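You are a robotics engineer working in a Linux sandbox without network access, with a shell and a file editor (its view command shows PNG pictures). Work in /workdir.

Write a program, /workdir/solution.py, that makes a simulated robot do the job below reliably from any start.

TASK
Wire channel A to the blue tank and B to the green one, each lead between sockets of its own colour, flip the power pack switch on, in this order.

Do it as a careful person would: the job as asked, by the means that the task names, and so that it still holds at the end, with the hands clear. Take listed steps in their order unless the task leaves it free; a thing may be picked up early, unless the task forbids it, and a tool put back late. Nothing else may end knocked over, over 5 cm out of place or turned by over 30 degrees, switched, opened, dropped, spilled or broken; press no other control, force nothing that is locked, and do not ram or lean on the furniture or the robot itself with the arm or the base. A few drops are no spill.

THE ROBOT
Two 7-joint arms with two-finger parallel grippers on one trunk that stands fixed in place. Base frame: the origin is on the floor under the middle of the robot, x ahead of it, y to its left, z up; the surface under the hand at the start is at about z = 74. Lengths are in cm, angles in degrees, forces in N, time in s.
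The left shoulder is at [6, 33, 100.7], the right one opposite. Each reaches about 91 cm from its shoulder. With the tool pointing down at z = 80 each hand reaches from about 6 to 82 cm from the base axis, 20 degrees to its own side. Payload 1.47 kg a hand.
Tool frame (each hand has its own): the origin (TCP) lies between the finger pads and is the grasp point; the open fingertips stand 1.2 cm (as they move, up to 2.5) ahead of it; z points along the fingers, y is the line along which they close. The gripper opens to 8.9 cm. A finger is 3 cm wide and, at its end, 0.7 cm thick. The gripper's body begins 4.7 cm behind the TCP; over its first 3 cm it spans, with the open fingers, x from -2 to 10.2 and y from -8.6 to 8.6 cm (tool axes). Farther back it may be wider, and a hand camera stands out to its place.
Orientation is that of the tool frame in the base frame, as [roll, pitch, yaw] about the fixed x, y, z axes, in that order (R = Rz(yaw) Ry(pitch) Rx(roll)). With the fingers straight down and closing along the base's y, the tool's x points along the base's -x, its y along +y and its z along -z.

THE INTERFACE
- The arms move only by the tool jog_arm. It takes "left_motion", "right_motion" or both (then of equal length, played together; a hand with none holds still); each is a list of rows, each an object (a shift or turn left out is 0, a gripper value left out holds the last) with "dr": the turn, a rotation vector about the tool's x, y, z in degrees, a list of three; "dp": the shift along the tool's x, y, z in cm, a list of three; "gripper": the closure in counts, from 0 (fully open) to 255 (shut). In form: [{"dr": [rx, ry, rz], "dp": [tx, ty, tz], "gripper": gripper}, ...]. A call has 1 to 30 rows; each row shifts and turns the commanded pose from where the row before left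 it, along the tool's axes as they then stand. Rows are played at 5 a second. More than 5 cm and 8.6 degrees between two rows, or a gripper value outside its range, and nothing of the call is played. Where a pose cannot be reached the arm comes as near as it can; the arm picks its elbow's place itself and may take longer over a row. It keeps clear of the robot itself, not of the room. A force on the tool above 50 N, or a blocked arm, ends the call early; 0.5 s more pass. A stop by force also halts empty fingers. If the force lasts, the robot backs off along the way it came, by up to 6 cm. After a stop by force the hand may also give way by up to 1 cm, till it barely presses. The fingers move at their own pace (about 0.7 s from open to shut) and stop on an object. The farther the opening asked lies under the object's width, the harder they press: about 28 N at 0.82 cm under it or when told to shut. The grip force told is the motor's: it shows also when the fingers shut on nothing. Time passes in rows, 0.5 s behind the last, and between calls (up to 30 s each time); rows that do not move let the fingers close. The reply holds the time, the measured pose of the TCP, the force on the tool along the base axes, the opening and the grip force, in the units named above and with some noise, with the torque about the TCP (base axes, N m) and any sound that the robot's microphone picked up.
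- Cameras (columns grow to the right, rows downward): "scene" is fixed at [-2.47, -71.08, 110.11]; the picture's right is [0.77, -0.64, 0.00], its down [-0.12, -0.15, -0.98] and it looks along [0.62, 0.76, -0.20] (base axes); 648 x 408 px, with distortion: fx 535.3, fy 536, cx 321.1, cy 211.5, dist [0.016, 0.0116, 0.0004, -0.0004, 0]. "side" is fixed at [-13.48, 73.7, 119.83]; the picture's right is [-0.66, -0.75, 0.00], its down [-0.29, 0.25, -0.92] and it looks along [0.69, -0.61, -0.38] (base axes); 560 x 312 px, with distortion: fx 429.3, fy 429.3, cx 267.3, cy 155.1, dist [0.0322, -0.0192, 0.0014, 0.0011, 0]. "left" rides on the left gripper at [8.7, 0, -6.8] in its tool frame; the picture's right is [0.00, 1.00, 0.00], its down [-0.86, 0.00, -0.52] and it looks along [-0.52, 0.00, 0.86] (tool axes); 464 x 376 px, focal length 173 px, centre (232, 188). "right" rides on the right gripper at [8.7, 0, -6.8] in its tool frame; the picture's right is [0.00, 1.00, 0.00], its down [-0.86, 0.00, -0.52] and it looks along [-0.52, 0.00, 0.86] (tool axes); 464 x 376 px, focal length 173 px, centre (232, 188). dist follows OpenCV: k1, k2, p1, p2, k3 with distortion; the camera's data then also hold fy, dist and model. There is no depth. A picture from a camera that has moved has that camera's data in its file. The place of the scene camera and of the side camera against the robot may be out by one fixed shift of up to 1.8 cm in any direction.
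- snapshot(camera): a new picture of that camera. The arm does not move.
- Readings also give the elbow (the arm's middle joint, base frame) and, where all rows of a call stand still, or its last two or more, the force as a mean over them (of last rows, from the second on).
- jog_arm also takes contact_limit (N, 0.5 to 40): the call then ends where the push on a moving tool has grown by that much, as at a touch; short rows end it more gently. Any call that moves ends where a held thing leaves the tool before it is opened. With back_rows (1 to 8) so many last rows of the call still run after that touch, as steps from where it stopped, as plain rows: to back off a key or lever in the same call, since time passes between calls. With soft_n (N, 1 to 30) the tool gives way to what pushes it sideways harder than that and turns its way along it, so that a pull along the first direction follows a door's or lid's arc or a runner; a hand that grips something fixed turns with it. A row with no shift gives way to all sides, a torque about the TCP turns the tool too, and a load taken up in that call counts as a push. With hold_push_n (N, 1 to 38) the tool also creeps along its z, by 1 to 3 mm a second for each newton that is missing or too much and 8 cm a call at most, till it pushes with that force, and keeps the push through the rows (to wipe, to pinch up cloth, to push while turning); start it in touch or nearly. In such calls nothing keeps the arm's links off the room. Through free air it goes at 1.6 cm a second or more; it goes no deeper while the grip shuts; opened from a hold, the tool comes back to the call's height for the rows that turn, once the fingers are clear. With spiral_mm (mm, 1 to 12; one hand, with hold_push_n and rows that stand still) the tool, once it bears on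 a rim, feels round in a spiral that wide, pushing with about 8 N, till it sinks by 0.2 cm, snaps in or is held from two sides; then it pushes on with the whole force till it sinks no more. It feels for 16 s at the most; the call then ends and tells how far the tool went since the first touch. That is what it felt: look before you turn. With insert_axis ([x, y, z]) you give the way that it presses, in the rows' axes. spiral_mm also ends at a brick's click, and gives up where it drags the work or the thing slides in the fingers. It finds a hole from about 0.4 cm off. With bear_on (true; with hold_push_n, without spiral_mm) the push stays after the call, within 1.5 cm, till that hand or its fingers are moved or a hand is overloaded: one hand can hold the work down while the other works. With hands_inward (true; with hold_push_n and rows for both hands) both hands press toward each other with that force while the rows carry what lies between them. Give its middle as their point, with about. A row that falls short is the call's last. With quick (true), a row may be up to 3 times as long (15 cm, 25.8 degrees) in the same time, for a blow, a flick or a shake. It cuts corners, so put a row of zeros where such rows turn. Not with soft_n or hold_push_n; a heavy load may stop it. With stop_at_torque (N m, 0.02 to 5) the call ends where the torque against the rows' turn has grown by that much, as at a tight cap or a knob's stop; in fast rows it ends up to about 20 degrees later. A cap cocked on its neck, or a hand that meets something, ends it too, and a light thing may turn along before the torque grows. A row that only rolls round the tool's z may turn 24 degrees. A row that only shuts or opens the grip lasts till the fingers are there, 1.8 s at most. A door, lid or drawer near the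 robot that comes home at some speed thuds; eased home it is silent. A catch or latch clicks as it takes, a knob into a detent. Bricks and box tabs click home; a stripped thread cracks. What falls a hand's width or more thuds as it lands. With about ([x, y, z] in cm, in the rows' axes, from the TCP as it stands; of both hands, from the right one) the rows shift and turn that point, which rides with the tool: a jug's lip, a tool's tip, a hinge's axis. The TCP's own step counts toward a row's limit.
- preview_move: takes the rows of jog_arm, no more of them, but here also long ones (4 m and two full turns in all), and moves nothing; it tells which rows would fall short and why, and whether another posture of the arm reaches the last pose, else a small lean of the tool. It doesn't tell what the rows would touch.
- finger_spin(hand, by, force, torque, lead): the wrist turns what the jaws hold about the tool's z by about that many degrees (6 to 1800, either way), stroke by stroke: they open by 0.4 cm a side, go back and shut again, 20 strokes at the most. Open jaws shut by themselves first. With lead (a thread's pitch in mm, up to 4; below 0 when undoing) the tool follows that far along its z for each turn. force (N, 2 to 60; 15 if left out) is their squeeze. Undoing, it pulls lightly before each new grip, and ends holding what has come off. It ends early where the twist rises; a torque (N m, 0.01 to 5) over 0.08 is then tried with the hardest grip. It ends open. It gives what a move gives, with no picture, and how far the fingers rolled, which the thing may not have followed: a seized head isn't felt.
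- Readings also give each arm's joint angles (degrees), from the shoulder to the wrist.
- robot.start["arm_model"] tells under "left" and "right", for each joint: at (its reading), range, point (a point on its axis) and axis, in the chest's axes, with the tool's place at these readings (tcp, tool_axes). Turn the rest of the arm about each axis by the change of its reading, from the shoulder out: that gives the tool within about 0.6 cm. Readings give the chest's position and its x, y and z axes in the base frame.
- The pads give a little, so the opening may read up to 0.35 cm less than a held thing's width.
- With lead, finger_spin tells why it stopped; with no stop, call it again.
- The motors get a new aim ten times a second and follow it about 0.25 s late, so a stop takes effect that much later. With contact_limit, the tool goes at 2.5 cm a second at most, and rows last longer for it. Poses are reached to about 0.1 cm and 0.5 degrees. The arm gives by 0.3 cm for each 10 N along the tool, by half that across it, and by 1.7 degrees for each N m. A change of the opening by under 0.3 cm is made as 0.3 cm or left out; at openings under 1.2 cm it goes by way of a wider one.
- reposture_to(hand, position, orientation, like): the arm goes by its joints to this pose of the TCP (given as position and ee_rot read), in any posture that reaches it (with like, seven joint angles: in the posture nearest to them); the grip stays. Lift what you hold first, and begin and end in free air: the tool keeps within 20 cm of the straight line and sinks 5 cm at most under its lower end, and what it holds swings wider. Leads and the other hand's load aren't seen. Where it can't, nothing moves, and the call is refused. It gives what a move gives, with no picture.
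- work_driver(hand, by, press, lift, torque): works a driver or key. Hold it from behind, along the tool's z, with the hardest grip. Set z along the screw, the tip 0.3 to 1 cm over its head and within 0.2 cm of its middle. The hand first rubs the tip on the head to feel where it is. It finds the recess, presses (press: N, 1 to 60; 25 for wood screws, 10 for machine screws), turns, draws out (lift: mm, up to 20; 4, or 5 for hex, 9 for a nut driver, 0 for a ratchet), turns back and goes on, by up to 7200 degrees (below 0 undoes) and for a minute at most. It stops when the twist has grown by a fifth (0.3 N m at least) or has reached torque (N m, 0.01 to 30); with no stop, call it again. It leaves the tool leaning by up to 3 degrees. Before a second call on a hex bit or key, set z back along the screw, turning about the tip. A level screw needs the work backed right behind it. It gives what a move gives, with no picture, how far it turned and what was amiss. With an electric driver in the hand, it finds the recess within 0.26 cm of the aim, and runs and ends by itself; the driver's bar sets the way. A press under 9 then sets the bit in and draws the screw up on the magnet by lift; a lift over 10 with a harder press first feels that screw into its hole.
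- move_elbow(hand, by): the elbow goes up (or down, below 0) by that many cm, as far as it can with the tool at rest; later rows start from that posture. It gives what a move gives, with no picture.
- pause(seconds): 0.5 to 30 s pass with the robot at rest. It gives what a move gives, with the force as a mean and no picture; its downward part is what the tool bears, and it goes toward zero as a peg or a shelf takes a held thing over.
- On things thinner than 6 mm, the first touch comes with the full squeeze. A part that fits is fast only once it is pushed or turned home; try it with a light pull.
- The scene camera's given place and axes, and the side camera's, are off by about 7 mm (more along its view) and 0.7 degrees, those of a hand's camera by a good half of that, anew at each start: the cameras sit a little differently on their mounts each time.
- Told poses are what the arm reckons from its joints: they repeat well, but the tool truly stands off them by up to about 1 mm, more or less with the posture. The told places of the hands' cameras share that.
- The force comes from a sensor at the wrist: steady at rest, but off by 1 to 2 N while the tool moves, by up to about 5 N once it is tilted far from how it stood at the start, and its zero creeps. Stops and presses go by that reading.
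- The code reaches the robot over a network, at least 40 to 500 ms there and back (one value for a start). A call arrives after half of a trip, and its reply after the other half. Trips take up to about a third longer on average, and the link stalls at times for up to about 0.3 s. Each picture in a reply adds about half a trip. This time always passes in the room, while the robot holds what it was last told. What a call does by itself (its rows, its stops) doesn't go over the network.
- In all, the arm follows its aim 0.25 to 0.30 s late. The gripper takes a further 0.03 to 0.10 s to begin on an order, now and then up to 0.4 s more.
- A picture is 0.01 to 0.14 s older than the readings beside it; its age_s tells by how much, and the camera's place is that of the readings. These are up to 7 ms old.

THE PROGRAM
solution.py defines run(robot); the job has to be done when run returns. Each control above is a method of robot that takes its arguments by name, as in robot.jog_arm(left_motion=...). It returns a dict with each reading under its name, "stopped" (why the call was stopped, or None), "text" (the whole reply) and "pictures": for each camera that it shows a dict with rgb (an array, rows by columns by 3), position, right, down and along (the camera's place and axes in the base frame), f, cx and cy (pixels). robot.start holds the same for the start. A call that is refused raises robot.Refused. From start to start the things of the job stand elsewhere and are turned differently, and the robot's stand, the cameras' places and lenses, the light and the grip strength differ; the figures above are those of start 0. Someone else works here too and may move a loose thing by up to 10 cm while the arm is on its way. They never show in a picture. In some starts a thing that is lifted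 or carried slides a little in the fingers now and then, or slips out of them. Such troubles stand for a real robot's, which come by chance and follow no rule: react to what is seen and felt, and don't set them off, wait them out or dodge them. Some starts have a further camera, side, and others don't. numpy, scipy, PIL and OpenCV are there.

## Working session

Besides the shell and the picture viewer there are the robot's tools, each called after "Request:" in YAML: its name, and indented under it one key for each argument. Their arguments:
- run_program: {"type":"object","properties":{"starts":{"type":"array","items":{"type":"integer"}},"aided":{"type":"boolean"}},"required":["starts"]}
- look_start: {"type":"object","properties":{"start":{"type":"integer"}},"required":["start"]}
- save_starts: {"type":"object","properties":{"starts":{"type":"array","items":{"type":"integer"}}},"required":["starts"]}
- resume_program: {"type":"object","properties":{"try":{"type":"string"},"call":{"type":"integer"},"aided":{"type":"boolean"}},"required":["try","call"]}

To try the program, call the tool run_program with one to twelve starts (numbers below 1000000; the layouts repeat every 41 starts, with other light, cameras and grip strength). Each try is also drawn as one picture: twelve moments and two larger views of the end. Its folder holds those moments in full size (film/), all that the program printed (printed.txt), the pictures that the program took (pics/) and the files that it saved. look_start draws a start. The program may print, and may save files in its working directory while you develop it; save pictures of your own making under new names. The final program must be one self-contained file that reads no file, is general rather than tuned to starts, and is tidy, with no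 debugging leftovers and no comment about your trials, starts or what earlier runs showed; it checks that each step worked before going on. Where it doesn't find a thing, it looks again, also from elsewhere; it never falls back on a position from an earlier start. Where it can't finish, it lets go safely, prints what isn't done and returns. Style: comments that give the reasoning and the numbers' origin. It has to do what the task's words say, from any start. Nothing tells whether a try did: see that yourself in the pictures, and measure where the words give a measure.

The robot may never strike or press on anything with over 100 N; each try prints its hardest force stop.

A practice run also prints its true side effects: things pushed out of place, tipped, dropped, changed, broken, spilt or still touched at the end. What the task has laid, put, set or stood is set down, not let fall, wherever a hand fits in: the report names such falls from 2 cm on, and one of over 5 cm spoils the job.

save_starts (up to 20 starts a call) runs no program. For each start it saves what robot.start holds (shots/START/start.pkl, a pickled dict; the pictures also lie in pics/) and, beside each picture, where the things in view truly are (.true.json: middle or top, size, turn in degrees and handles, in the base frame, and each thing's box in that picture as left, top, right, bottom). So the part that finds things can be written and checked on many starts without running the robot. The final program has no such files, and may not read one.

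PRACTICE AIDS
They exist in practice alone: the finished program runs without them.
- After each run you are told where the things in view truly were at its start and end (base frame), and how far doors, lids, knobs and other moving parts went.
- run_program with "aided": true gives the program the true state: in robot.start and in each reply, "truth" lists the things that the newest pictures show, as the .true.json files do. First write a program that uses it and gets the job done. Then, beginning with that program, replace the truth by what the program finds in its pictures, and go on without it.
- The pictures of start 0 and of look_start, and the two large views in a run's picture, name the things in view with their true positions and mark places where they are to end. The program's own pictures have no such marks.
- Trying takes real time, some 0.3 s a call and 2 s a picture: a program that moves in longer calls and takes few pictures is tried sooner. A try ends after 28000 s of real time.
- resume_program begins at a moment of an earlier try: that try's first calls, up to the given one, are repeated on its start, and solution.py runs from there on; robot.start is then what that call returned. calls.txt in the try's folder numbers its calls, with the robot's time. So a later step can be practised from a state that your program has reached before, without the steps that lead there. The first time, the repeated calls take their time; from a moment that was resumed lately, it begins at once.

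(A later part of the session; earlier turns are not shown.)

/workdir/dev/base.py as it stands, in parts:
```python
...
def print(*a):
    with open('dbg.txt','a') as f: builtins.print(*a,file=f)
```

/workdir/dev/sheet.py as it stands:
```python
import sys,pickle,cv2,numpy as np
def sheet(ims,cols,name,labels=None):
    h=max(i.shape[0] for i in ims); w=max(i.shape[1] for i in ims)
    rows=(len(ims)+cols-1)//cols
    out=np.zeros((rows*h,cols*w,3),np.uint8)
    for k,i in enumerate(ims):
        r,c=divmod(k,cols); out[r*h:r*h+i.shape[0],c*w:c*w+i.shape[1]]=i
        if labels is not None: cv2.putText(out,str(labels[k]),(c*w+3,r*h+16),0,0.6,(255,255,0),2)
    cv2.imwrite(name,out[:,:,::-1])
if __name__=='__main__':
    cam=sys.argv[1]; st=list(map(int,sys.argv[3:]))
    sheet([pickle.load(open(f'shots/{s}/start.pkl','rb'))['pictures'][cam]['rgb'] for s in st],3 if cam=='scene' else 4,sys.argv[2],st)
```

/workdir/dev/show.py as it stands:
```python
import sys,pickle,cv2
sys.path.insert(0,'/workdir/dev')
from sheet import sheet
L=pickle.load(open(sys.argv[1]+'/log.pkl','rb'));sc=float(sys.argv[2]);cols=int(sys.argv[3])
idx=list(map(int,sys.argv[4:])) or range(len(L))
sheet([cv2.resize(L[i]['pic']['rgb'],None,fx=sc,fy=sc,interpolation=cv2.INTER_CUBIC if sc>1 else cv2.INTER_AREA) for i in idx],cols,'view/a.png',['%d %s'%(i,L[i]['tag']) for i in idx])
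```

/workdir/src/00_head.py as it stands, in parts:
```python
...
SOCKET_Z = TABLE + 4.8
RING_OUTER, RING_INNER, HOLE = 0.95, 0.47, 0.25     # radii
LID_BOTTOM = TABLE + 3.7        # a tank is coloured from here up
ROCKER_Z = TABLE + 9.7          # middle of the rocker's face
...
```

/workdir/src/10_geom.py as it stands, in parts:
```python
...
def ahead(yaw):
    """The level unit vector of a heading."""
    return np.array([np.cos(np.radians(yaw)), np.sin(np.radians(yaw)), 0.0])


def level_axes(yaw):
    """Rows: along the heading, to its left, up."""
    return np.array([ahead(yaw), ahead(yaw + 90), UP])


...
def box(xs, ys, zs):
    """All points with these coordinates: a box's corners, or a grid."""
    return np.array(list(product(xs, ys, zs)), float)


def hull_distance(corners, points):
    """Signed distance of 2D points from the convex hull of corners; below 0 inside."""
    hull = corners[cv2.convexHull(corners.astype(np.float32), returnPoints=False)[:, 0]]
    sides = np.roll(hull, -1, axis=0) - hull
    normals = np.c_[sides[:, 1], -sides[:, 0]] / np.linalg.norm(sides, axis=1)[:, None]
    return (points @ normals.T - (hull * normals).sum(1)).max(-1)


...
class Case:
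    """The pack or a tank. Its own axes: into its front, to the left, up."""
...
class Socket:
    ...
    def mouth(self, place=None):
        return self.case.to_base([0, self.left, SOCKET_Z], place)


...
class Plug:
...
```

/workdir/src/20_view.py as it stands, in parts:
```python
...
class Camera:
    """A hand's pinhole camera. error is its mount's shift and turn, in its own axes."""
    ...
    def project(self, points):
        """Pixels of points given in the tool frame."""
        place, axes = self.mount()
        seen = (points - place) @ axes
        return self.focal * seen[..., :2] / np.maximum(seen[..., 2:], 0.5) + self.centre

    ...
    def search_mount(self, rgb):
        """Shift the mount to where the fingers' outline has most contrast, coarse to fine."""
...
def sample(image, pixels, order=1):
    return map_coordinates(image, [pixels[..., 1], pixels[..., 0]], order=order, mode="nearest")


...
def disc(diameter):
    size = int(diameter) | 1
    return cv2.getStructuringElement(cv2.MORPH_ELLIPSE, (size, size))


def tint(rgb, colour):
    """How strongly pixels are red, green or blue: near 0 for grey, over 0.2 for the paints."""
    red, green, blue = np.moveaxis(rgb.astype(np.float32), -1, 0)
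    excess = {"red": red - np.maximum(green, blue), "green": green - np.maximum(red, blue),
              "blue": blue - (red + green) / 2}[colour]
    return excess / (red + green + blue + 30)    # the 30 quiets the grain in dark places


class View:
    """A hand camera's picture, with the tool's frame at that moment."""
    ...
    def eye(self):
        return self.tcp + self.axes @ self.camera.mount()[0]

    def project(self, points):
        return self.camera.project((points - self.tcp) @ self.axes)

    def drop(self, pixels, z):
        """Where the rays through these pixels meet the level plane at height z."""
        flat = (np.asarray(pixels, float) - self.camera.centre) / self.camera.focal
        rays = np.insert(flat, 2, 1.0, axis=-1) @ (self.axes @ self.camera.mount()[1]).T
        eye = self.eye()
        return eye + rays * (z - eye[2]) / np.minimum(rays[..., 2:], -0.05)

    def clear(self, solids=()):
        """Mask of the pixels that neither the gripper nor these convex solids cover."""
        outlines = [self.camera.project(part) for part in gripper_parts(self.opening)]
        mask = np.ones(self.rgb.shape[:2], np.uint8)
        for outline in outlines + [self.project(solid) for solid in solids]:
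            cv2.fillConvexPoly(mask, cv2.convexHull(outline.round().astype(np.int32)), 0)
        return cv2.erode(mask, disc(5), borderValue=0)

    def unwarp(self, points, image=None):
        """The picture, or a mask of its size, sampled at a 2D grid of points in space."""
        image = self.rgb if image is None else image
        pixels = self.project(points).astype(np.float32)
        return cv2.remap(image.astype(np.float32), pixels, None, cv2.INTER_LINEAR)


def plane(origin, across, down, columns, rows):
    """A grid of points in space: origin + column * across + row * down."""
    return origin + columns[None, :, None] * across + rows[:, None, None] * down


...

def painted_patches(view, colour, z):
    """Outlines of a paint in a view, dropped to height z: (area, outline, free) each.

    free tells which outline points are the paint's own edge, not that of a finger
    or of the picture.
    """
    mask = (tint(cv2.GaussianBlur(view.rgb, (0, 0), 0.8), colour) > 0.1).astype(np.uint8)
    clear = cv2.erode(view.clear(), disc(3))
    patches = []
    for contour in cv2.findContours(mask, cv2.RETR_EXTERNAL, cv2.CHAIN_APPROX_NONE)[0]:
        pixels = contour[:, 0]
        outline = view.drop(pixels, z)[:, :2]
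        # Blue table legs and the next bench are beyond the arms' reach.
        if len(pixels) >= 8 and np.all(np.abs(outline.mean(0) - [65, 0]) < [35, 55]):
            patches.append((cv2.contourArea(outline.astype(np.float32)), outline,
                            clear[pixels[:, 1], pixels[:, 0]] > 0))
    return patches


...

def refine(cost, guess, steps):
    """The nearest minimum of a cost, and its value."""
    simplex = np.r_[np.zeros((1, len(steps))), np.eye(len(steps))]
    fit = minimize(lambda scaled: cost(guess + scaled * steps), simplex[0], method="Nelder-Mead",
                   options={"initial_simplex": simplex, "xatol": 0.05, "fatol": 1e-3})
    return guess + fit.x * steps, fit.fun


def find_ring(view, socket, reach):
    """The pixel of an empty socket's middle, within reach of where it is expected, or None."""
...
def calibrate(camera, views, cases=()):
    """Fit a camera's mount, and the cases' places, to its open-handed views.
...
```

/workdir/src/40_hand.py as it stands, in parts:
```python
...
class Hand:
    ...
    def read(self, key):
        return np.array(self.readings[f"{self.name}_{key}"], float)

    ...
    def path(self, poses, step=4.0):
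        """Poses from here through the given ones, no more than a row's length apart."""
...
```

Request:
run_program:
  starts: [1,2,5,6,9,12,13,14]
  aided: true

```text
start 1: the program ran to its end; ended at 10 s after 12 calls; force stops 0; side effects: none; picture: runs/009_start1/film.png
truly, at the start (base frame, cm): red lead middle [47.1, 15.5, 74.2]; red plug middle [40.3, 1.2, 74.6], turned 74.0 degrees; red plug middle [45.1, -0.3, 74.6], turned 88.0 degrees; black lead middle [54.4, 27.0, 74.3]; black plug middle [45.3, 14.0, 74.6], turned -114.0 degrees; black plug middle [49.9, 11.8, 74.6], turned 62.0 degrees; black lead middle [30.4, -35.3, 74.2]; black plug middle [32.4, -19.5, 74.6], turned 54.0 degrees; black plug middle [37.2, -20.9, 74.6], turned 68.0 degrees; red lead middle [44.9, -32.2, 74.2]; red plug middle [46.7, -16.4, 74.6], turned 79.0 degrees; red plug middle [51.6, -17.8, 74.6], turned 74.0 degrees; power pack switch middle [58.5, -0.2, 83.4], turned to -12.0 degrees (shut -12.0, open 12.0)
truly, at the end (base frame, cm): red lead middle [47.1, 15.5, 74.2]; red plug middle [40.3, 1.2, 74.6], turned 74.0 degrees; red plug middle [45.1, -0.3, 74.6], turned 88.0 degrees; black lead middle [54.4, 27.0, 74.3]; black plug middle [45.3, 14.0, 74.6], turned -114.0 degrees; black plug middle [49.9, 11.8, 74.6], turned 62.0 degrees; black lead middle [30.4, -35.3, 74.2]; black plug middle [32.4, -19.5, 74.6], turned 54.0 degrees; black plug middle [37.2, -20.9, 74.6], turned 68.0 degrees; red lead middle [44.9, -32.2, 74.2]; red plug middle [46.7, -16.4, 74.6], turned 79.0 degrees; red plug middle [51.6, -17.8, 74.6], turned 74.0 degrees; power pack switch middle [58.5, -0.2, 83.4], turned to -12.0 degrees (shut -12.0, open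 12.0); green blotting tank middle [66.7, -27.9, 79.3], turned -121.0 degrees; power pack middle [65.1, 0.6, 78.6], turned -84.0 degrees; blue blotting tank middle [68.1, 25.6, 79.3], turned -84.0 degrees
truly, parts that move: power pack switch turns from -12 (shut) to 12 (open) degrees: -12 at the start, -12 to -12 on the way, -12 at the end

start 2: the program ran to its end; ended at 10 s after 12 calls; force stops 0; side effects: none; picture: runs/009_start2/film.png
truly, at the start (base frame, cm): red lead middle [46.2, 42.3, 74.2]; red plug middle [34.6, 31.5, 74.6], turned 51.0 degrees; red plug middle [38.6, 28.4, 74.6], turned 63.0 degrees; black lead middle [33.5, 32.8, 74.4]; black plug middle [40.1, 18.6, 74.6], turned 137.0 degrees; black plug middle [44.1, 21.6, 74.6], turned -155.0 degrees; black lead middle [29.5, -18.4, 74.3]; black plug middle [29.0, -2.7, 74.6], turned -99.0 degrees; black plug middle [33.6, -3.0, 74.6], turned -103.0 degrees; red lead middle [31.6, -7.4, 74.3]; red plug middle [38.6, 6.6, 74.6], turned 3.0 degrees; red plug middle [42.8, 4.1, 74.6], turned 15.0 degrees; power pack switch middle [60.3, 10.9, 83.4], turned to -12.0 degrees (shut -12.0, open 12.0); blue blotting tank middle [63.5, 35.5, 79.3], turned -91.0 degrees
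truly, at the end (base frame, cm): red lead middle [46.2, 42.3, 74.2]; red plug middle [34.6, 31.5, 74.6], turned 51.0 degrees; red plug middle [38.6, 28.4, 74.6], turned 63.0 degrees; black lead middle [33.5, 32.8, 74.4]; black plug middle [40.1, 18.6, 74.6], turned 137.0 degrees; black plug middle [44.1, 21.6, 74.6], turned -155.0 degrees; black lead middle [29.5, -18.4, 74.3]; black plug middle [29.0, -2.7, 74.6], turned -99.0 degrees; black plug middle [33.6, -3.0, 74.6], turned -103.0 degrees; red lead middle [31.6, -7.4, 74.3]; red plug middle [38.6, 6.6, 74.6], turned 3.0 degrees; red plug middle [42.8, 4.1, 74.6], turned 15.0 degrees; power pack switch middle [60.3, 10.9, 83.4], turned to -12.0 degrees (shut -12.0, open 12.0); green blotting tank middle [66.8, -16.5, 79.3], turned -100.0 degrees; power pack middle [66.9, 11.6, 78.6], turned -84.0 degrees; blue blotting tank middle [63.5, 35.5, 79.3], turned -91.0 degrees
truly, parts that move: power pack switch turns from -12 (shut) to 12 (open) degrees: -12 at the start, -12 to -12 on the way, -12 at the end

start 5: the program ran to its end; ended at 12 s after 12 calls; force stops 0; side effects: none; picture: runs/009_start5/film.png
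truly, at the start (base frame, cm): red lead middle [52.0, 25.0, 74.4]; red plug middle [44.0, 11.5, 74.6], turned 69.0 degrees; red plug middle [48.7, 9.7, 74.6], turned 67.0 degrees; black lead middle [43.2, 38.0, 74.2]; black plug middle [50.8, 24.1, 74.6], turned 128.0 degrees; black plug middle [54.8, 27.1, 74.6], turned 124.0 degrees; black lead middle [38.8, -21.6, 74.2]; black plug middle [37.6, -5.7, 74.6], turned 92.0 degrees; black plug middle [42.6, -6.2, 74.6], turned 79.0 degrees; red lead middle [51.4, -14.9, 74.2]; red plug middle [52.3, 1.0, 74.6], turned 82.0 degrees; red plug middle [57.2, -0.1, 74.6], turned 77.0 degrees; power pack switch middle [66.4, 8.8, 83.4], turned to -12.0 degrees (shut -12.0, open 12.0); green blotting tank middle [73.0, -17.9, 79.3], turned -102.0 degrees
truly, at the end (base frame, cm): red lead middle [52.0, 25.0, 74.4]; red plug middle [44.0, 11.5, 74.6], turned 69.0 degrees; red plug middle [48.7, 9.7, 74.6], turned 67.0 degrees; black lead middle [43.2, 38.0, 74.2]; black plug middle [50.8, 24.1, 74.6], turned 128.0 degrees; black plug middle [54.8, 27.1, 74.6], turned 124.0 degrees; black lead middle [38.8, -21.6, 74.2]; black plug middle [37.6, -5.7, 74.6], turned 92.0 degrees; black plug middle [42.6, -6.2, 74.6], turned 79.0 degrees; red lead middle [51.4, -14.9, 74.2]; red plug middle [52.3, 1.0, 74.6], turned 82.0 degrees; red plug middle [57.2, -0.1, 74.6], turned 77.0 degrees; power pack switch middle [66.4, 8.8, 83.4], turned to -12.0 degrees (shut -12.0, open 12.0)
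truly, parts that move: power pack switch turns from -12 (shut) to 12 (open) degrees: -12 at the start, -12 to -12 on the way, -12 at the end

start 6: the program ran to its end; ended at 11 s after 12 calls; force stops 0; side effects: none; picture: runs/009_start6/film.png
truly, at the start (base frame, cm): red lead middle [42.8, 31.3, 74.2]; red plug middle [40.2, 15.6, 74.6], turned 91.0 degrees; red plug middle [45.2, 15.6, 74.6], turned 93.0 degrees; black lead middle [64.2, 27.3, 74.2]; black plug middle [52.4, 16.7, 74.6], turned 53.0 degrees; black plug middle [56.3, 13.6, 74.6], turned 44.0 degrees; black lead middle [50.1, -15.0, 74.2]; black plug middle [41.7, -1.5, 74.6], turned 120.0 degrees; black plug middle [46.4, 0.4, 74.6], turned 106.0 degrees; red lead middle [62.3, -18.5, 74.2]; red plug middle [56.0, -4.0, 74.6], turned 109.0 degrees; red plug middle [60.9, -2.7, 74.6], turned 104.0 degrees; power pack switch middle [68.4, 10.6, 83.4], turned to -12.0 degrees (shut -12.0, open 12.0); blue blotting tank middle [68.5, 36.9, 79.3], turned -78.0 degrees
truly, at the end (base frame, cm): red lead middle [42.8, 31.3, 74.2]; red plug middle [40.2, 15.6, 74.6], turned 91.0 degrees; red plug middle [45.2, 15.6, 74.6], turned 93.0 degrees; black lead middle [64.2, 27.3, 74.2]; black plug middle [52.4, 16.7, 74.6], turned 53.0 degrees; black plug middle [56.3, 13.6, 74.6], turned 44.0 degrees; black lead middle [50.1, -15.0, 74.2]; black plug middle [41.7, -1.5, 74.6], turned 120.0 degrees; black plug middle [46.4, 0.4, 74.6], turned 106.0 degrees; red lead middle [62.3, -18.5, 74.2]; red plug middle [56.0, -4.0, 74.6], turned 109.0 degrees; red plug middle [60.9, -2.7, 74.6], turned 104.0 degrees; power pack switch middle [68.4, 10.6, 83.4], turned to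 -12.0 degrees (shut -12.0, open 12.0)
truly, parts that move: power pack switch turns from -12 (shut) to 12 (open) degrees: -12 at the start, -12 to -12 on the way, -12 at the end

start 9: the program ran to its end; ended at 10 s after 12 calls; force stops 0; side effects: none; picture: runs/009_start9/film.png
truly, at the start (base frame, cm): red lead middle [42.2, 34.0, 74.2]; red plug middle [37.2, 18.9, 74.6], turned 82.0 degrees; red plug middle [42.1, 18.1, 74.6], turned 84.0 degrees; black lead middle [57.2, 14.5, 74.2]; black plug middle [52.2, -0.6, 74.6], turned 84.0 degrees; black plug middle [57.1, -1.4, 74.6], turned 78.0 degrees; black lead middle [49.2, -12.2, 74.2]; black plug middle [42.7, 1.4, 74.6], turned 128.0 degrees; black plug middle [47.0, 3.9, 74.6], turned 113.0 degrees; red lead middle [68.0, -34.0, 74.2]; red plug middle [57.3, -22.3, 74.6], turned 128.0 degrees; red plug middle [61.5, -19.5, 74.6], turned 123.0 degrees; power pack switch middle [68.1, -0.5, 83.4], turned to -12.0 degrees (shut -12.0, open 12.0)
truly, at the end (base frame, cm): red lead middle [42.2, 34.0, 74.2]; red plug middle [37.2, 18.9, 74.6], turned 82.0 degrees; red plug middle [42.1, 18.1, 74.6], turned 84.0 degrees; black lead middle [57.2, 14.5, 74.2]; black plug middle [52.2, -0.6, 74.6], turned 84.0 degrees; black plug middle [57.1, -1.4, 74.6], turned 78.0 degrees; black lead middle [49.2, -12.2, 74.2]; black plug middle [42.7, 1.4, 74.6], turned 128.0 degrees; black plug middle [47.0, 3.9, 74.6], turned 113.0 degrees; red lead middle [68.0, -34.0, 74.2]; red plug middle [57.3, -22.3, 74.6], turned 128.0 degrees; red plug middle [61.5, -19.5, 74.6], turned 123.0 degrees; power pack switch middle [68.1, -0.5, 83.4], turned to -12.0 degrees (shut -12.0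, open 12.0); blue blotting tank middle [69.2, 28.0, 79.3], turned -58.0 degrees
truly, parts that move: power pack switch turns from -12 (shut) to 12 (open) degrees: -12 at the start, -12 to -12 on the way, -12 at the end

start 12: the program ran to its end; ended at 17 s after 12 calls; force stops 0; side effects: none; picture: runs/009_start12/film.png
truly, at the start (base frame, cm): red lead middle [43.4, 10.6, 74.2]; red plug middle [36.8, -3.9, 74.6], turned 76.0 degrees; red plug middle [41.6, -5.2, 74.6], turned 78.0 degrees; black lead middle [53.5, 16.2, 74.2]; black plug middle [47.2, 1.7, 74.6], turned 79.0 degrees; black plug middle [52.0, 0.4, 74.6], turned 73.0 degrees; black lead middle [34.2, -41.3, 74.1]; black plug middle [39.2, -26.3, 74.6], turned -14.0 degrees; black plug middle [43.6, -28.6, 74.6], turned -11.0 degrees; red lead middle [54.6, -33.3, 74.2]; red plug middle [52.7, -17.6, 74.6], turned 93.0 degrees; red plug middle [57.7, -17.8, 74.6], turned 87.0 degrees; power pack switch middle [64.1, -9.8, 83.4], turned to -12.0 degrees (shut -12.0, open 12.0); blue blotting tank middle [63.8, 16.9, 79.3], turned -77.0 degrees
truly, at the end (base frame, cm): red lead middle [43.4, 10.6, 74.2]; red plug middle [36.8, -3.9, 74.6], turned 76.0 degrees; red plug middle [41.6, -5.2, 74.6], turned 78.0 degrees; black lead middle [53.5, 16.2, 74.2]; black plug middle [47.2, 1.7, 74.6], turned 79.0 degrees; black plug middle [52.0, 0.4, 74.6], turned 73.0 degrees; black lead middle [34.2, -41.3, 74.1]; black plug middle [39.2, -26.3, 74.6], turned -14.0 degrees; black plug middle [43.6, -28.6, 74.6], turned -11.0 degrees; red lead middle [54.6, -33.3, 74.2]; red plug middle [52.7, -17.6, 74.6], turned 93.0 degrees; red plug middle [57.7, -17.8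, 74.6], turned 87.0 degrees; power pack switch middle [64.1, -9.8, 83.4], turned to -12.0 degrees (shut -12.0, open 12.0); blue blotting tank middle [63.8, 16.9, 79.3], turned -77.0 degrees
truly, parts that move: power pack switch turns from -12 (shut) to 12 (open) degrees: -12 at the start, -12 to -12 on the way, -12 at the end

start 13: the program ran to its end; ended at 11 s after 12 calls; force stops 0; side effects: none; picture: runs/009_start13/film.png
truly, at the start (base frame, cm): red lead middle [47.3, 32.0, 74.2]; red plug middle [36.7, 20.2, 74.6], turned 59.0 degrees; red plug middle [40.9, 17.5, 74.6], turned 60.0 degrees; black lead middle [62.6, 19.4, 78.4]; black plug middle [53.8, 8.3, 74.6], turned -170.0 degrees; black plug middle [58.2, 5.9, 74.6], turned 37.0 degrees; black lead middle [38.7, -20.7, 74.2]; black plug middle [39.0, -4.8, 74.6], turned 87.0 degrees; black plug middle [43.9, -5.7, 74.6], turned 74.0 degrees; red lead middle [55.5, -24.9, 74.2]; red plug middle [54.4, -9.1, 74.6], turned 90.0 degrees; red plug middle [59.3, -9.5, 74.6], turned 85.0 degrees; power pack switch middle [67.7, 4.6, 83.4], turned to -12.0 degrees (shut -12.0, open 12.0)
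truly, at the end (base frame, cm): red lead middle [47.3, 32.0, 74.2]; red plug middle [36.7, 20.2, 74.6], turned 59.0 degrees; red plug middle [40.9, 17.5, 74.6], turned 60.0 degrees; black lead middle [62.6, 19.4, 78.4]; black plug middle [53.8, 8.3, 74.6], turned -170.0 degrees; black plug middle [58.2, 5.9, 74.6], turned 37.0 degrees; black lead middle [38.7, -20.7, 74.2]; black plug middle [39.0, -4.8, 74.6], turned 87.0 degrees; black plug middle [43.9, -5.7, 74.6], turned 74.0 degrees; red lead middle [55.5, -24.9, 74.2]; red plug middle [54.4, -9.1, 74.6], turned 90.0 degrees; red plug middle [59.3, -9.5, 74.6], turned 85.0 degrees; power pack switch middle [67.7, 4.6, 83.4], turned to -12.0 degrees (shut -12.0, open 12.0)
truly, parts that move: power pack switch turns from -12 (shut) to 12 (open) degrees: -12 at the start, -12 to -12 on the way, -12 at the end

start 14: the program ran to its end; ended at 10 s after 12 calls; force stops 0; side effects: none; picture: runs/009_start14/film.png
truly, at the start (base frame, cm): red lead middle [46.5, 20.0, 74.2]; red plug middle [43.3, 4.4, 74.6], turned 89.0 degrees; red plug middle [48.3, 4.2, 74.6], turned 91.0 degrees; black lead middle [55.6, 25.5, 74.2]; black plug middle [52.5, 10.0, 74.6], turned 91.0 degrees; black plug middle [57.5, 9.8, 74.6], turned 87.0 degrees; black lead middle [47.2, -21.3, 74.2]; black plug middle [38.7, -7.9, 74.6], turned 120.0 degrees; black plug middle [43.3, -5.9, 74.6], turned 107.0 degrees; red lead middle [60.0, -25.0, 74.2]; red plug middle [51.1, -11.9, 74.6], turned 120.0 degrees; red plug middle [55.6, -9.8, 74.6], turned 113.0 degrees; power pack switch middle [67.2, 5.4, 83.4], turned to -12.0 degrees (shut -12.0, open 12.0)
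truly, at the end (base frame, cm): red lead middle [46.5, 20.0, 74.2]; red plug middle [43.3, 4.4, 74.6], turned 89.0 degrees; red plug middle [48.3, 4.2, 74.6], turned 91.0 degrees; black lead middle [55.6, 25.5, 74.2]; black plug middle [52.5, 10.0, 74.6], turned 91.0 degrees; black plug middle [57.5, 9.8, 74.6], turned 87.0 degrees; black lead middle [47.2, -21.3, 74.2]; black plug middle [38.7, -7.9, 74.6], turned 120.0 degrees; black plug middle [43.3, -5.9, 74.6], turned 107.0 degrees; red lead middle [60.0, -25.0, 74.2]; red plug middle [51.1, -11.9, 74.6], turned 120.0 degrees; red plug middle [55.6, -9.8, 74.6], turned 113.0 degrees; power pack switch middle [67.2, 5.4, 83.4], turned to -12.0 degrees (shut -12.0, open 12.0); green blotting tank middle [67.2, -21.7, 79.3], turned -97.0 degrees; blue blotting tank middle [65.3, 29.8, 79.3], turned -101.0 degrees
truly, parts that move: power pack switch turns from -12 (shut) to 12 (open) degrees: -12 at the start, -12 to -12 on the way, -12 at the end
```

```bash
cd /workdir && cat runs/009_start12/dbg.txt | grep jog; python dev/show.py runs/009_start6 1.0 3 2 4 6 3 5 7
```

```text
#3 t4/3 jog l _run_code/both [49.27, 20.03, 98.41] [180.0, 15.0, 180.0] F [-0.1, -0.3, -0.1] op 8.9 [  45  -15  -25  133  -16   48 -151]  
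#6 t8/6 jog l _run_code/both [46.31, 24.35, 94.46] [179.8, -10.1, -119.9] F [0.7, -0.1, -0.6] op 8.9 [  37   -8  -28  128    6   63 -114]  
#9 t14/10 jog l _run_code/both [28.69, 16.97, 94.14] [-179.7, -30.3, -0.1] F [-0.3, -0.3, 0.4] op 8.9 [ 19 -70  37 173  20  48  31]  
```

View /workdir/view/a.png

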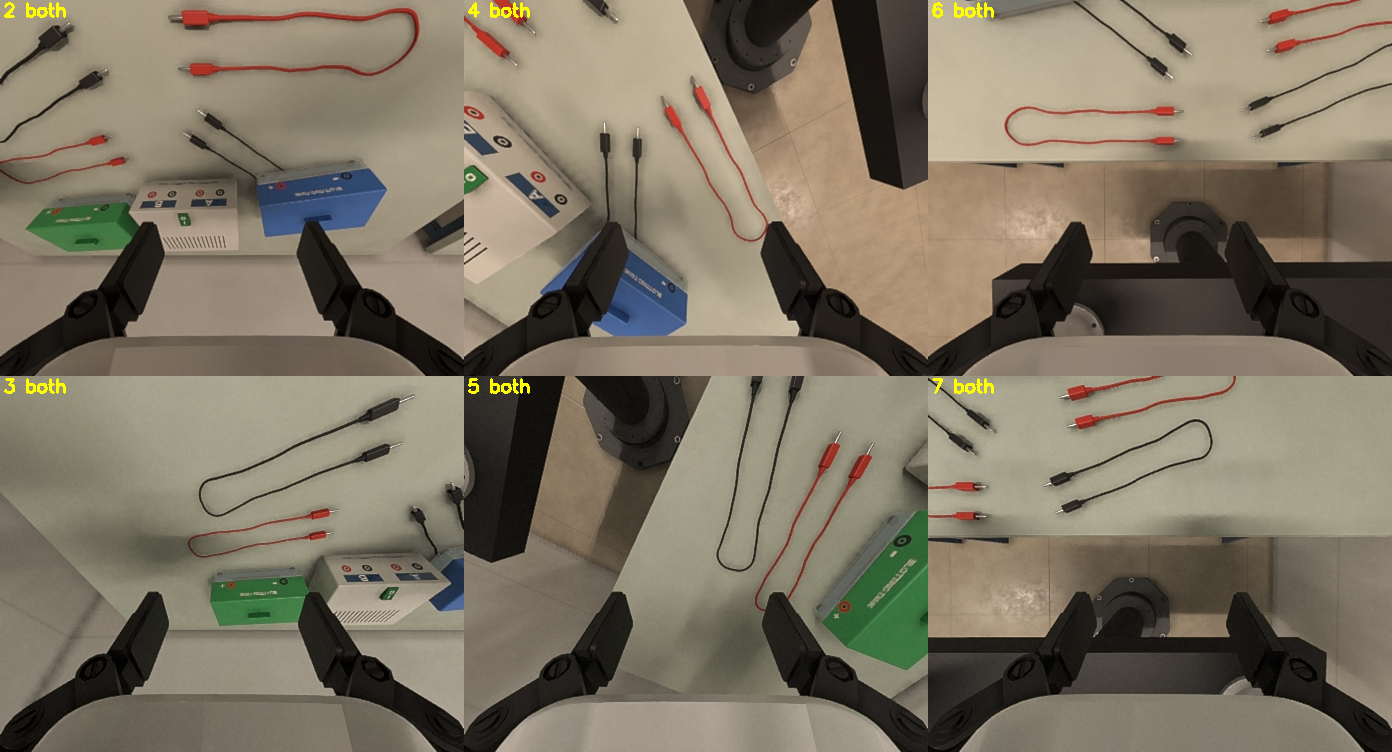

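```bash
cd /workdir && cat > dev/lib.py <<'EOF'
import glob,pickle,json,time,sys,os
exec(''.join(open(f).read() for f in sorted(glob.glob('/workdir/src/*.py'))))
sys.path.insert(0,'/workdir/dev')
from sheet import sheet
np.set_printoptions(precision=2,suppress=True,linewidth=200)
def mkview(d,cams):
    h=d['cam'];return View(cams[h],d['pic']['rgb'],np.array(d[h+'_position']),Rotation.from_euler('xyz',d[h+'_ee_rot'],degrees=True).as_matrix(),d[h+'_opening'])
def load(run):
    L=pickle.load(open(run+'/log.pkl','rb'));cams={}
    for d in L:
        if d['cam'] in('left','right') and d['cam'] not in cams:
            c=cams[d['cam']]=Camera(d['pic']);c.search_mount(d['pic']['rgb']);calibrate(c,[mkview(d,cams)])
    return L,cams,[mkview(d,cams) if d['cam'] in cams else None for d in L]
def mkcases():
    C=[Case('blue',(12.2,21.4,9.4)),Case('pack',(18,21,9.2)),Case('green',(12.2,21.4,9.4))]
    for c in C[::2]: c.sockets=[Socket(c,c.name,'black',6),Socket(c,c.name,'red',-6)]
    c=C[1];c.sockets=[Socket(c,n,k,l) for n,k,l in(('A','black',7.1),('A','red',2.9),('B','black',-2.9),('B','red',-7.1))]
    return C
def trueplace(name,tr):
    T={t['name']:t for t in tr}
    if name=='pack':
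        t=T['power pack switch'];yaw=np.degrees(np.arctan2(-t['axis'][0],t['axis'][1]));return np.r_[(t['centre']-2.3*ahead(yaw))[:2],yaw]
    t=T.get(name+' blotting tank')
    return np.r_[(t['centre']-6.1*ahead(t['yaw']+90))[:2],t['yaw']+90] if t else None
def trueplugs(tr):
    ends=[np.array(q) for t in tr if 'corners' in t for q in t['corners']];out=[]
    for t in tr:
        if 'plug' in t['name'] and ends:
            c=np.array(t['centre']);e=min(ends,key=lambda q:abs(np.linalg.norm(q-c)-2.65));u=(c-e)/np.linalg.norm(c-e)
            ok=abs(np.linalg.norm(c-e)-2.65)<0.2
            out.append(Plug(t['name'].split()[0],c-0.35*u*ok,np.degrees(np.arctan2(u[1],u[0])) if ok else np.nan))
    return out
EOF
cat > dev/t_cases.py <<'EOF'
from lib import *
for run in sorted(glob.glob('runs/009_*')):
    L,cams,V=load(run);tr=sum([d['truth'] for d in L],[])
    print(run,[[round(a,1) for a,_,_ in painted_patches(v,'green',ROCKER_Z)] for v in V[:6]],[[round(a) for a,_,_ in painted_patches(v,'blue',ROCKER_Z)] for v in V[:4]])
    t=[t for t in tr if 'switch' in t['name']][0]
    for v in V[2:4]:
        g=plane(np.array(t['centre'])+[0,0,.3],ahead(0),ahead(90),np.linspace(-1.5,1.5,9),np.linspace(-.8,.8,5));im=v.unwarp(g);print('   ',im.reshape(-1,3).mean(0),np.percentile(tint(im,'green'),[10,50,90]))
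EOF
python dev/t_cases.py
```

```text
runs/009_start1 [[0.3, 1.3, 333.2], [0.6, 293.3], [7.4, 189.0], [4.5, 299.7], [0.2], [219.3]] [[301], [323], [308, 0, 0], [186, 0, 0, 0]]
    [53.92 91.1  57.66] [0.06 0.18 0.22]
    [ 71.13 107.04  69.45] [0.03 0.19 0.25]
runs/009_start12 [[300.9], [303.4], [213.7, 6.9], [0.3, 258.8, 2.0], [], [11.4, 104.1, 7.0]] [[307, 1], [298], [1, 1, 300], [0, 1, 1, 1, 260]]
    [ 78.55 133.16  87.61] [0.06 0.18 0.21]
    [110.73 160.56 117.65] [0.05 0.1  0.17]
runs/009_start13 [[3.5, 240.8], [2.8, 310.8], [4.0, 381.9], [6.0, 350.4], [], [238.2]] [[0, 1, 0, 309], [0, 0, 0, 328], [2, 2, 2, 2, 303], [1, 1, 1, 2, 161]]
    [ 78.94 116.44  82.01] [0.01 0.11 0.22]
    [ 67.83 109.45  69.13] [0.06 0.17 0.22]
runs/009_start14 [[291.4], [276.6], [3.2, 238.2], [3.3, 298.7], [], [12.9, 209.8]] [[0, 0, 0, 309], [315], [3, 2, 2, 2, 299], [1, 1, 1, 1, 87]]
    [ 71.26 109.6   80.37] [0.04 0.14 0.18]
    [ 78.38 109.53  80.99] [0.04 0.09 0.19]
runs/009_start2 [[0.6, 348.9], [0.7, 297.6], [0.5, 2.8, 307.8], [0.4, 4.5, 301.8], [7.3], [264.4]] [[307], [315], [1, 1, 1, 1, 302], [9, 1, 1]]
    [52.61 85.58 60.1 ] [0.06 0.14 0.18]
    [54.78 81.04 55.15] [0.04 0.15 0.21]
runs/009_start5 [[329.3], [0.5, 280.1], [0.4, 1.1, 347.3], [2.6, 317.2], [2.0], [271.2]] [[323], [352], [1, 1, 1, 314, 1], [205, 1, 1, 1]]
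    [ 84.12 110.23  85.  ] [0.03 0.09 0.15]
    [52.34 81.21 60.33] [0.04 0.13 0.16]
runs/009_start6 [[221.1], [0.7, 319.7], [1.8, 329.1], [3.6, 332.5], [3.4], [191.5]] [[256], [322], [298], [0, 1, 59]]
    [70.72 91.55 59.35] [0.02 0.09 0.18]
    [68.68 94.79 63.04] [0.04 0.12 0.2 ]
runs/009_start9 [[334.2], [323.9], [2.9, 302.0], [0.2, 3.0, 321.4], [], [213.7]] [[296], [357], [0, 0, 0, 1, 303], [1, 2, 1, 1, 196]]
    [ 98.77 138.08  97.91] [0.05 0.11 0.2 ]
    [ 97.59 139.74  96.06] [0.04 0.12 0.21]
```

```bash
cd /workdir && python - <<'EOF'
import re
s=open('src/20_view.py').read()
a=s.index('def painted_patches');b=s.index('def refine')
new='''def paint_edge(view, colour):
    """Pixels on the edge of the largest patch of a paint, but not where something cuts it off."""
    mask = (tint(cv2.GaussianBlur(view.rgb, (0, 0), 0.8), colour) > 0.11).astype(np.uint8)
    contours = cv2.findContours(mask, cv2.RETR_EXTERNAL, cv2.CHAIN_APPROX_NONE)[0]
    pixels = max(contours, key=cv2.contourArea, default=np.zeros((0, 1, 2), int))[:, 0]
    return pixels[sample(cv2.erode(view.clear(), disc(3)), pixels, order=0) > 0]


def find_tank(tank, views):
    """A tank's place, from its lid's silhouette fitted to the paint; None if it doesn't fit."""
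    edges = [(view, paint_edge(view, tank.name)) for view in views]
    edges = sorted(edges, key=lambda item: -len(item[1]))[:2]
    edges = [(view, edge) for view, edge in edges if len(edge) > 100]
    if not edges:
        return None

    def misfit(place):
        corners = tank.corners(place, LID_BOTTOM)
        return np.concatenate([hull_distance(view.project(corners), edge) for view, edge in edges])

    middle = edges[0][0].drop(edges[0][1], SOCKET_Z + 3).mean(0)
    fit = min((least_squares(misfit, [*(middle - 6 * ahead(yaw))[:2], yaw], loss="cauchy")
               for yaw in (-35, 0, 35)), key=lambda result: result.cost)
    return fit.x if np.median(np.abs(fit.fun)) < 2.5 and abs(fit.x[2]) < 75 else None


def pack_front():
    """Points on the pack's front (own axes) and their colours: labels and rings on grey."""
    points = box((0,), np.arange(-9.9, 10, 0.6), SOCKET_Z + np.arange(-1.5, 4, 0.6))
    colours = np.full(points.shape, 1.0, np.float32)
    label = (np.abs(np.abs(points[:, 1]) - 5) < 3.5) & (np.abs(points[:, 2] - SOCKET_Z - 2.6) < 1)
    colours[label] = 0.35, 0.5, 0.75
    for _, colour, left in PACK_SOCKETS:
        ring = np.hypot(points[:, 1] - left, points[:, 2] - SOCKET_Z) < RING_OUTER
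        colours[ring] = (1, 0.3, 0.3) if colour == "red" else 0.25
    return points, colours


def find_pack(pack, views):
    """The pack's place: where on the bench its front matches best. None if nowhere well."""
    points, colours = pack_front()
    masks = [view.clear() for view in views]

    def match(spots, yaw):
        front = spots[:, None] + points @ level_axes(yaw)
        total, weight = 0.0, 0.3        # the 0.3 counts against a front that is barely seen
        for view, mask in zip(views, masks):
            shown = view.unwarp(front, mask) * ((spots - view.eye()) @ ahead(yaw) > 6)[:, None]
            total += shown.mean(1) * correlation(view.unwarp(front), colours, shown[..., None])
            weight += shown.mean(1)
        return total / weight

    spots = box(range(35, 85), range(-30, 31), (0,))
    yaws = range(-40, 41, 8)
    scores = np.array([match(spots, yaw) for yaw in yaws])
    turn, spot = np.unravel_index(scores.argmax(), scores.shape)
    place, cost = refine(lambda p: -match(np.array([[p[0], p[1], 0]]), p[2])[0],
                         np.r_[spots[spot, :2], yaws[turn]], [0.5, 0.5, 3])
    return place if cost < -0.5 else None


def correlation(seen, model, weight):
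    """Weighted normalised correlation over the last two axes: points and channels."""
    weight = weight + np.float32(1e-6)
    seen, model = (a - (a * weight).sum(-2, keepdims=True) / weight.sum(-2, keepdims=True)
                   for a in (seen, model))
    both, first, second = ((a * b * weight).sum((-1, -2))
                           for a, b in ((seen, model), (seen, seen), (model, model)))
    return both / np.sqrt(first * second + 1e-9)


'''
s=s[:a]+new+s[b:]
open('src/20_view.py','w').write(s)
h=open('src/00_head.py').read()
h=h.replace('LID_BOTTOM =','''PACK_SOCKETS = [("A", "black", 7.1), ("A", "red", 2.9), ("B", "black", -2.9), ("B", "red", -7.1)]
TANK_SOCKETS = [("black", 6.0), ("red", -6.0)]      # to the left of the front's middle
LID_BOTTOM =''')
open('src/00_head.py','w').write(h)
EOF
cat > dev/t_cases.py <<'EOF'
import lib
from lib import *
_r=refine
def rf(*a):
    o=_r(*a);print('   cost %.2f'%o[1],end=' ');return o
lib.refine=rf
out={}
for run in sorted(glob.glob('runs/009_*')):
    L,cams,V=load(run);tr=sum([d['truth'] for d in L],[]);C=mkcases();t0=time.time()
    for c in C: c.place=(find_pack if c.name=='pack' else find_tank)(c,V[2:4])
    f=lambda:[('NONE' if c.place is None else (c.place-trueplace(c.name,tr)).round(2) if trueplace(c.name,tr) is not None else c.place) for c in C]
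    print(run,'%.1f'%(time.time()-t0),*f())
    if any(c.place is None for c in C): continue
    for h in cams:
        vs=[v for v in V[:6] if v.camera is cams[h]];t0=time.time();calibrate(cams[h],vs,C)
        R=[(v,s,find_ring(v,s,.5)) for v in vs for c in C for s in c.sockets]
        print('      ',h,'%.1f'%(time.time()-t0),cams[h].error,*f(),''.join('.x'[r[2] is not None] for r in R),'%.2f'%np.std([v.project(s.mouth())-p for v,s,p in R if p is not None]))
    out[run]=({h:cams[h].error for h in cams},[c.place for c in C])
pickle.dump(out,open('dev/cal9.pkl','wb'))
EOF
rm dev/cams.pkl; python dev/t_cases.py
```

```text
   cost -0.55 runs/009_start1 5.5 NONE [-1.21  9.67  0.75] NONE
   cost -0.65 runs/009_start12 5.1 [0.45 0.17 0.68] [0.09 0.01 0.  ] NONE
   cost -0.66 runs/009_start13 5.0 [0.12 0.47 0.48] [ 0.04 -0.08  0.7 ] [0.46 0.06 0.9 ]
       left 0.5 [ 0.09  0.16  0.06  0.06 -0.01  0.12] [-0.06  0.11 -0.31] [-0.1   0.16  0.05] [ 0.09 -0.03  0.36] x.xxx...xxxxxxxxx.xx.... 0.25
       right 0.5 [ 0.15  0.33 -0.06 -0.22  0.12 -0.19] [-0.    0.17 -1.38] [-0.15  0.09  0.4 ] [0.07 0.05 0.81] x..xxxx..xxxxxxx.....xx. 0.34
   cost -0.63 runs/009_start14 6.3 [ 0.24  0.29 -0.28] [-0.19 -0.06 -0.11] NONE
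   cost -0.68 runs/009_start2 5.5 [ 0.04 -0.63  0.89] [-0.1  -0.12  0.91] NONE
   cost -0.64 runs/009_start5 5.1 [ 0.11  0.46 -0.03] [-0.03 -0.13  0.38] NONE
   cost -0.66 runs/009_start6 5.4 [0.47 0.32 0.21] [-0.15  0.04  0.63] [ 0.25  0.58 -0.59]
       left 0.5 [ 0.09  0.01  0.16 -0.27  0.04  0.19] [ 0.03 -0.07  0.36] [-0.11  0.01 -0.36] [ 0.01 -0.04 -0.63] x.xxx.x.xxxxxxxxx.xxx... 0.19
       right 0.5 [-0.02  0.27 -0.1  -0.37 -0.4  -0.09] [ 0.02 -0.    0.36] [-0.11  0.06 -0.2 ] [ 0.03  0.04 -0.27] x..xxxx...xxxxxx......xx 0.24
   cost -0.68 runs/009_start9 5.1 NONE [-0.18 -0.08 -0.08] NONE
```

```bash
cd /workdir && cat > dev/t.py <<'EOF'
from lib import *
ims=[]
for s in(1,9,14):
    L,cams,V=load(f'runs/009_start{s}')
    for v in V[2:4]:
        im=v.rgb.copy()
        for c in('blue','green'):
            e=paint_edge(v,c);im[e[:,1],e[:,0]]=(255,255,0);print(s,c,len(e))
        ims.append(cv2.resize(im[:290],None,fx=1.4,fy=1.4))
sheet(ims,3,'view/a.png')
EOF
python dev/t.py
```

```text
1 blue 290
1 green 204
1 blue 191
1 green 318
9 blue 299
9 green 288
9 blue 235
9 green 234
14 blue 316
14 green 260
14 blue 106
14 green 325
```

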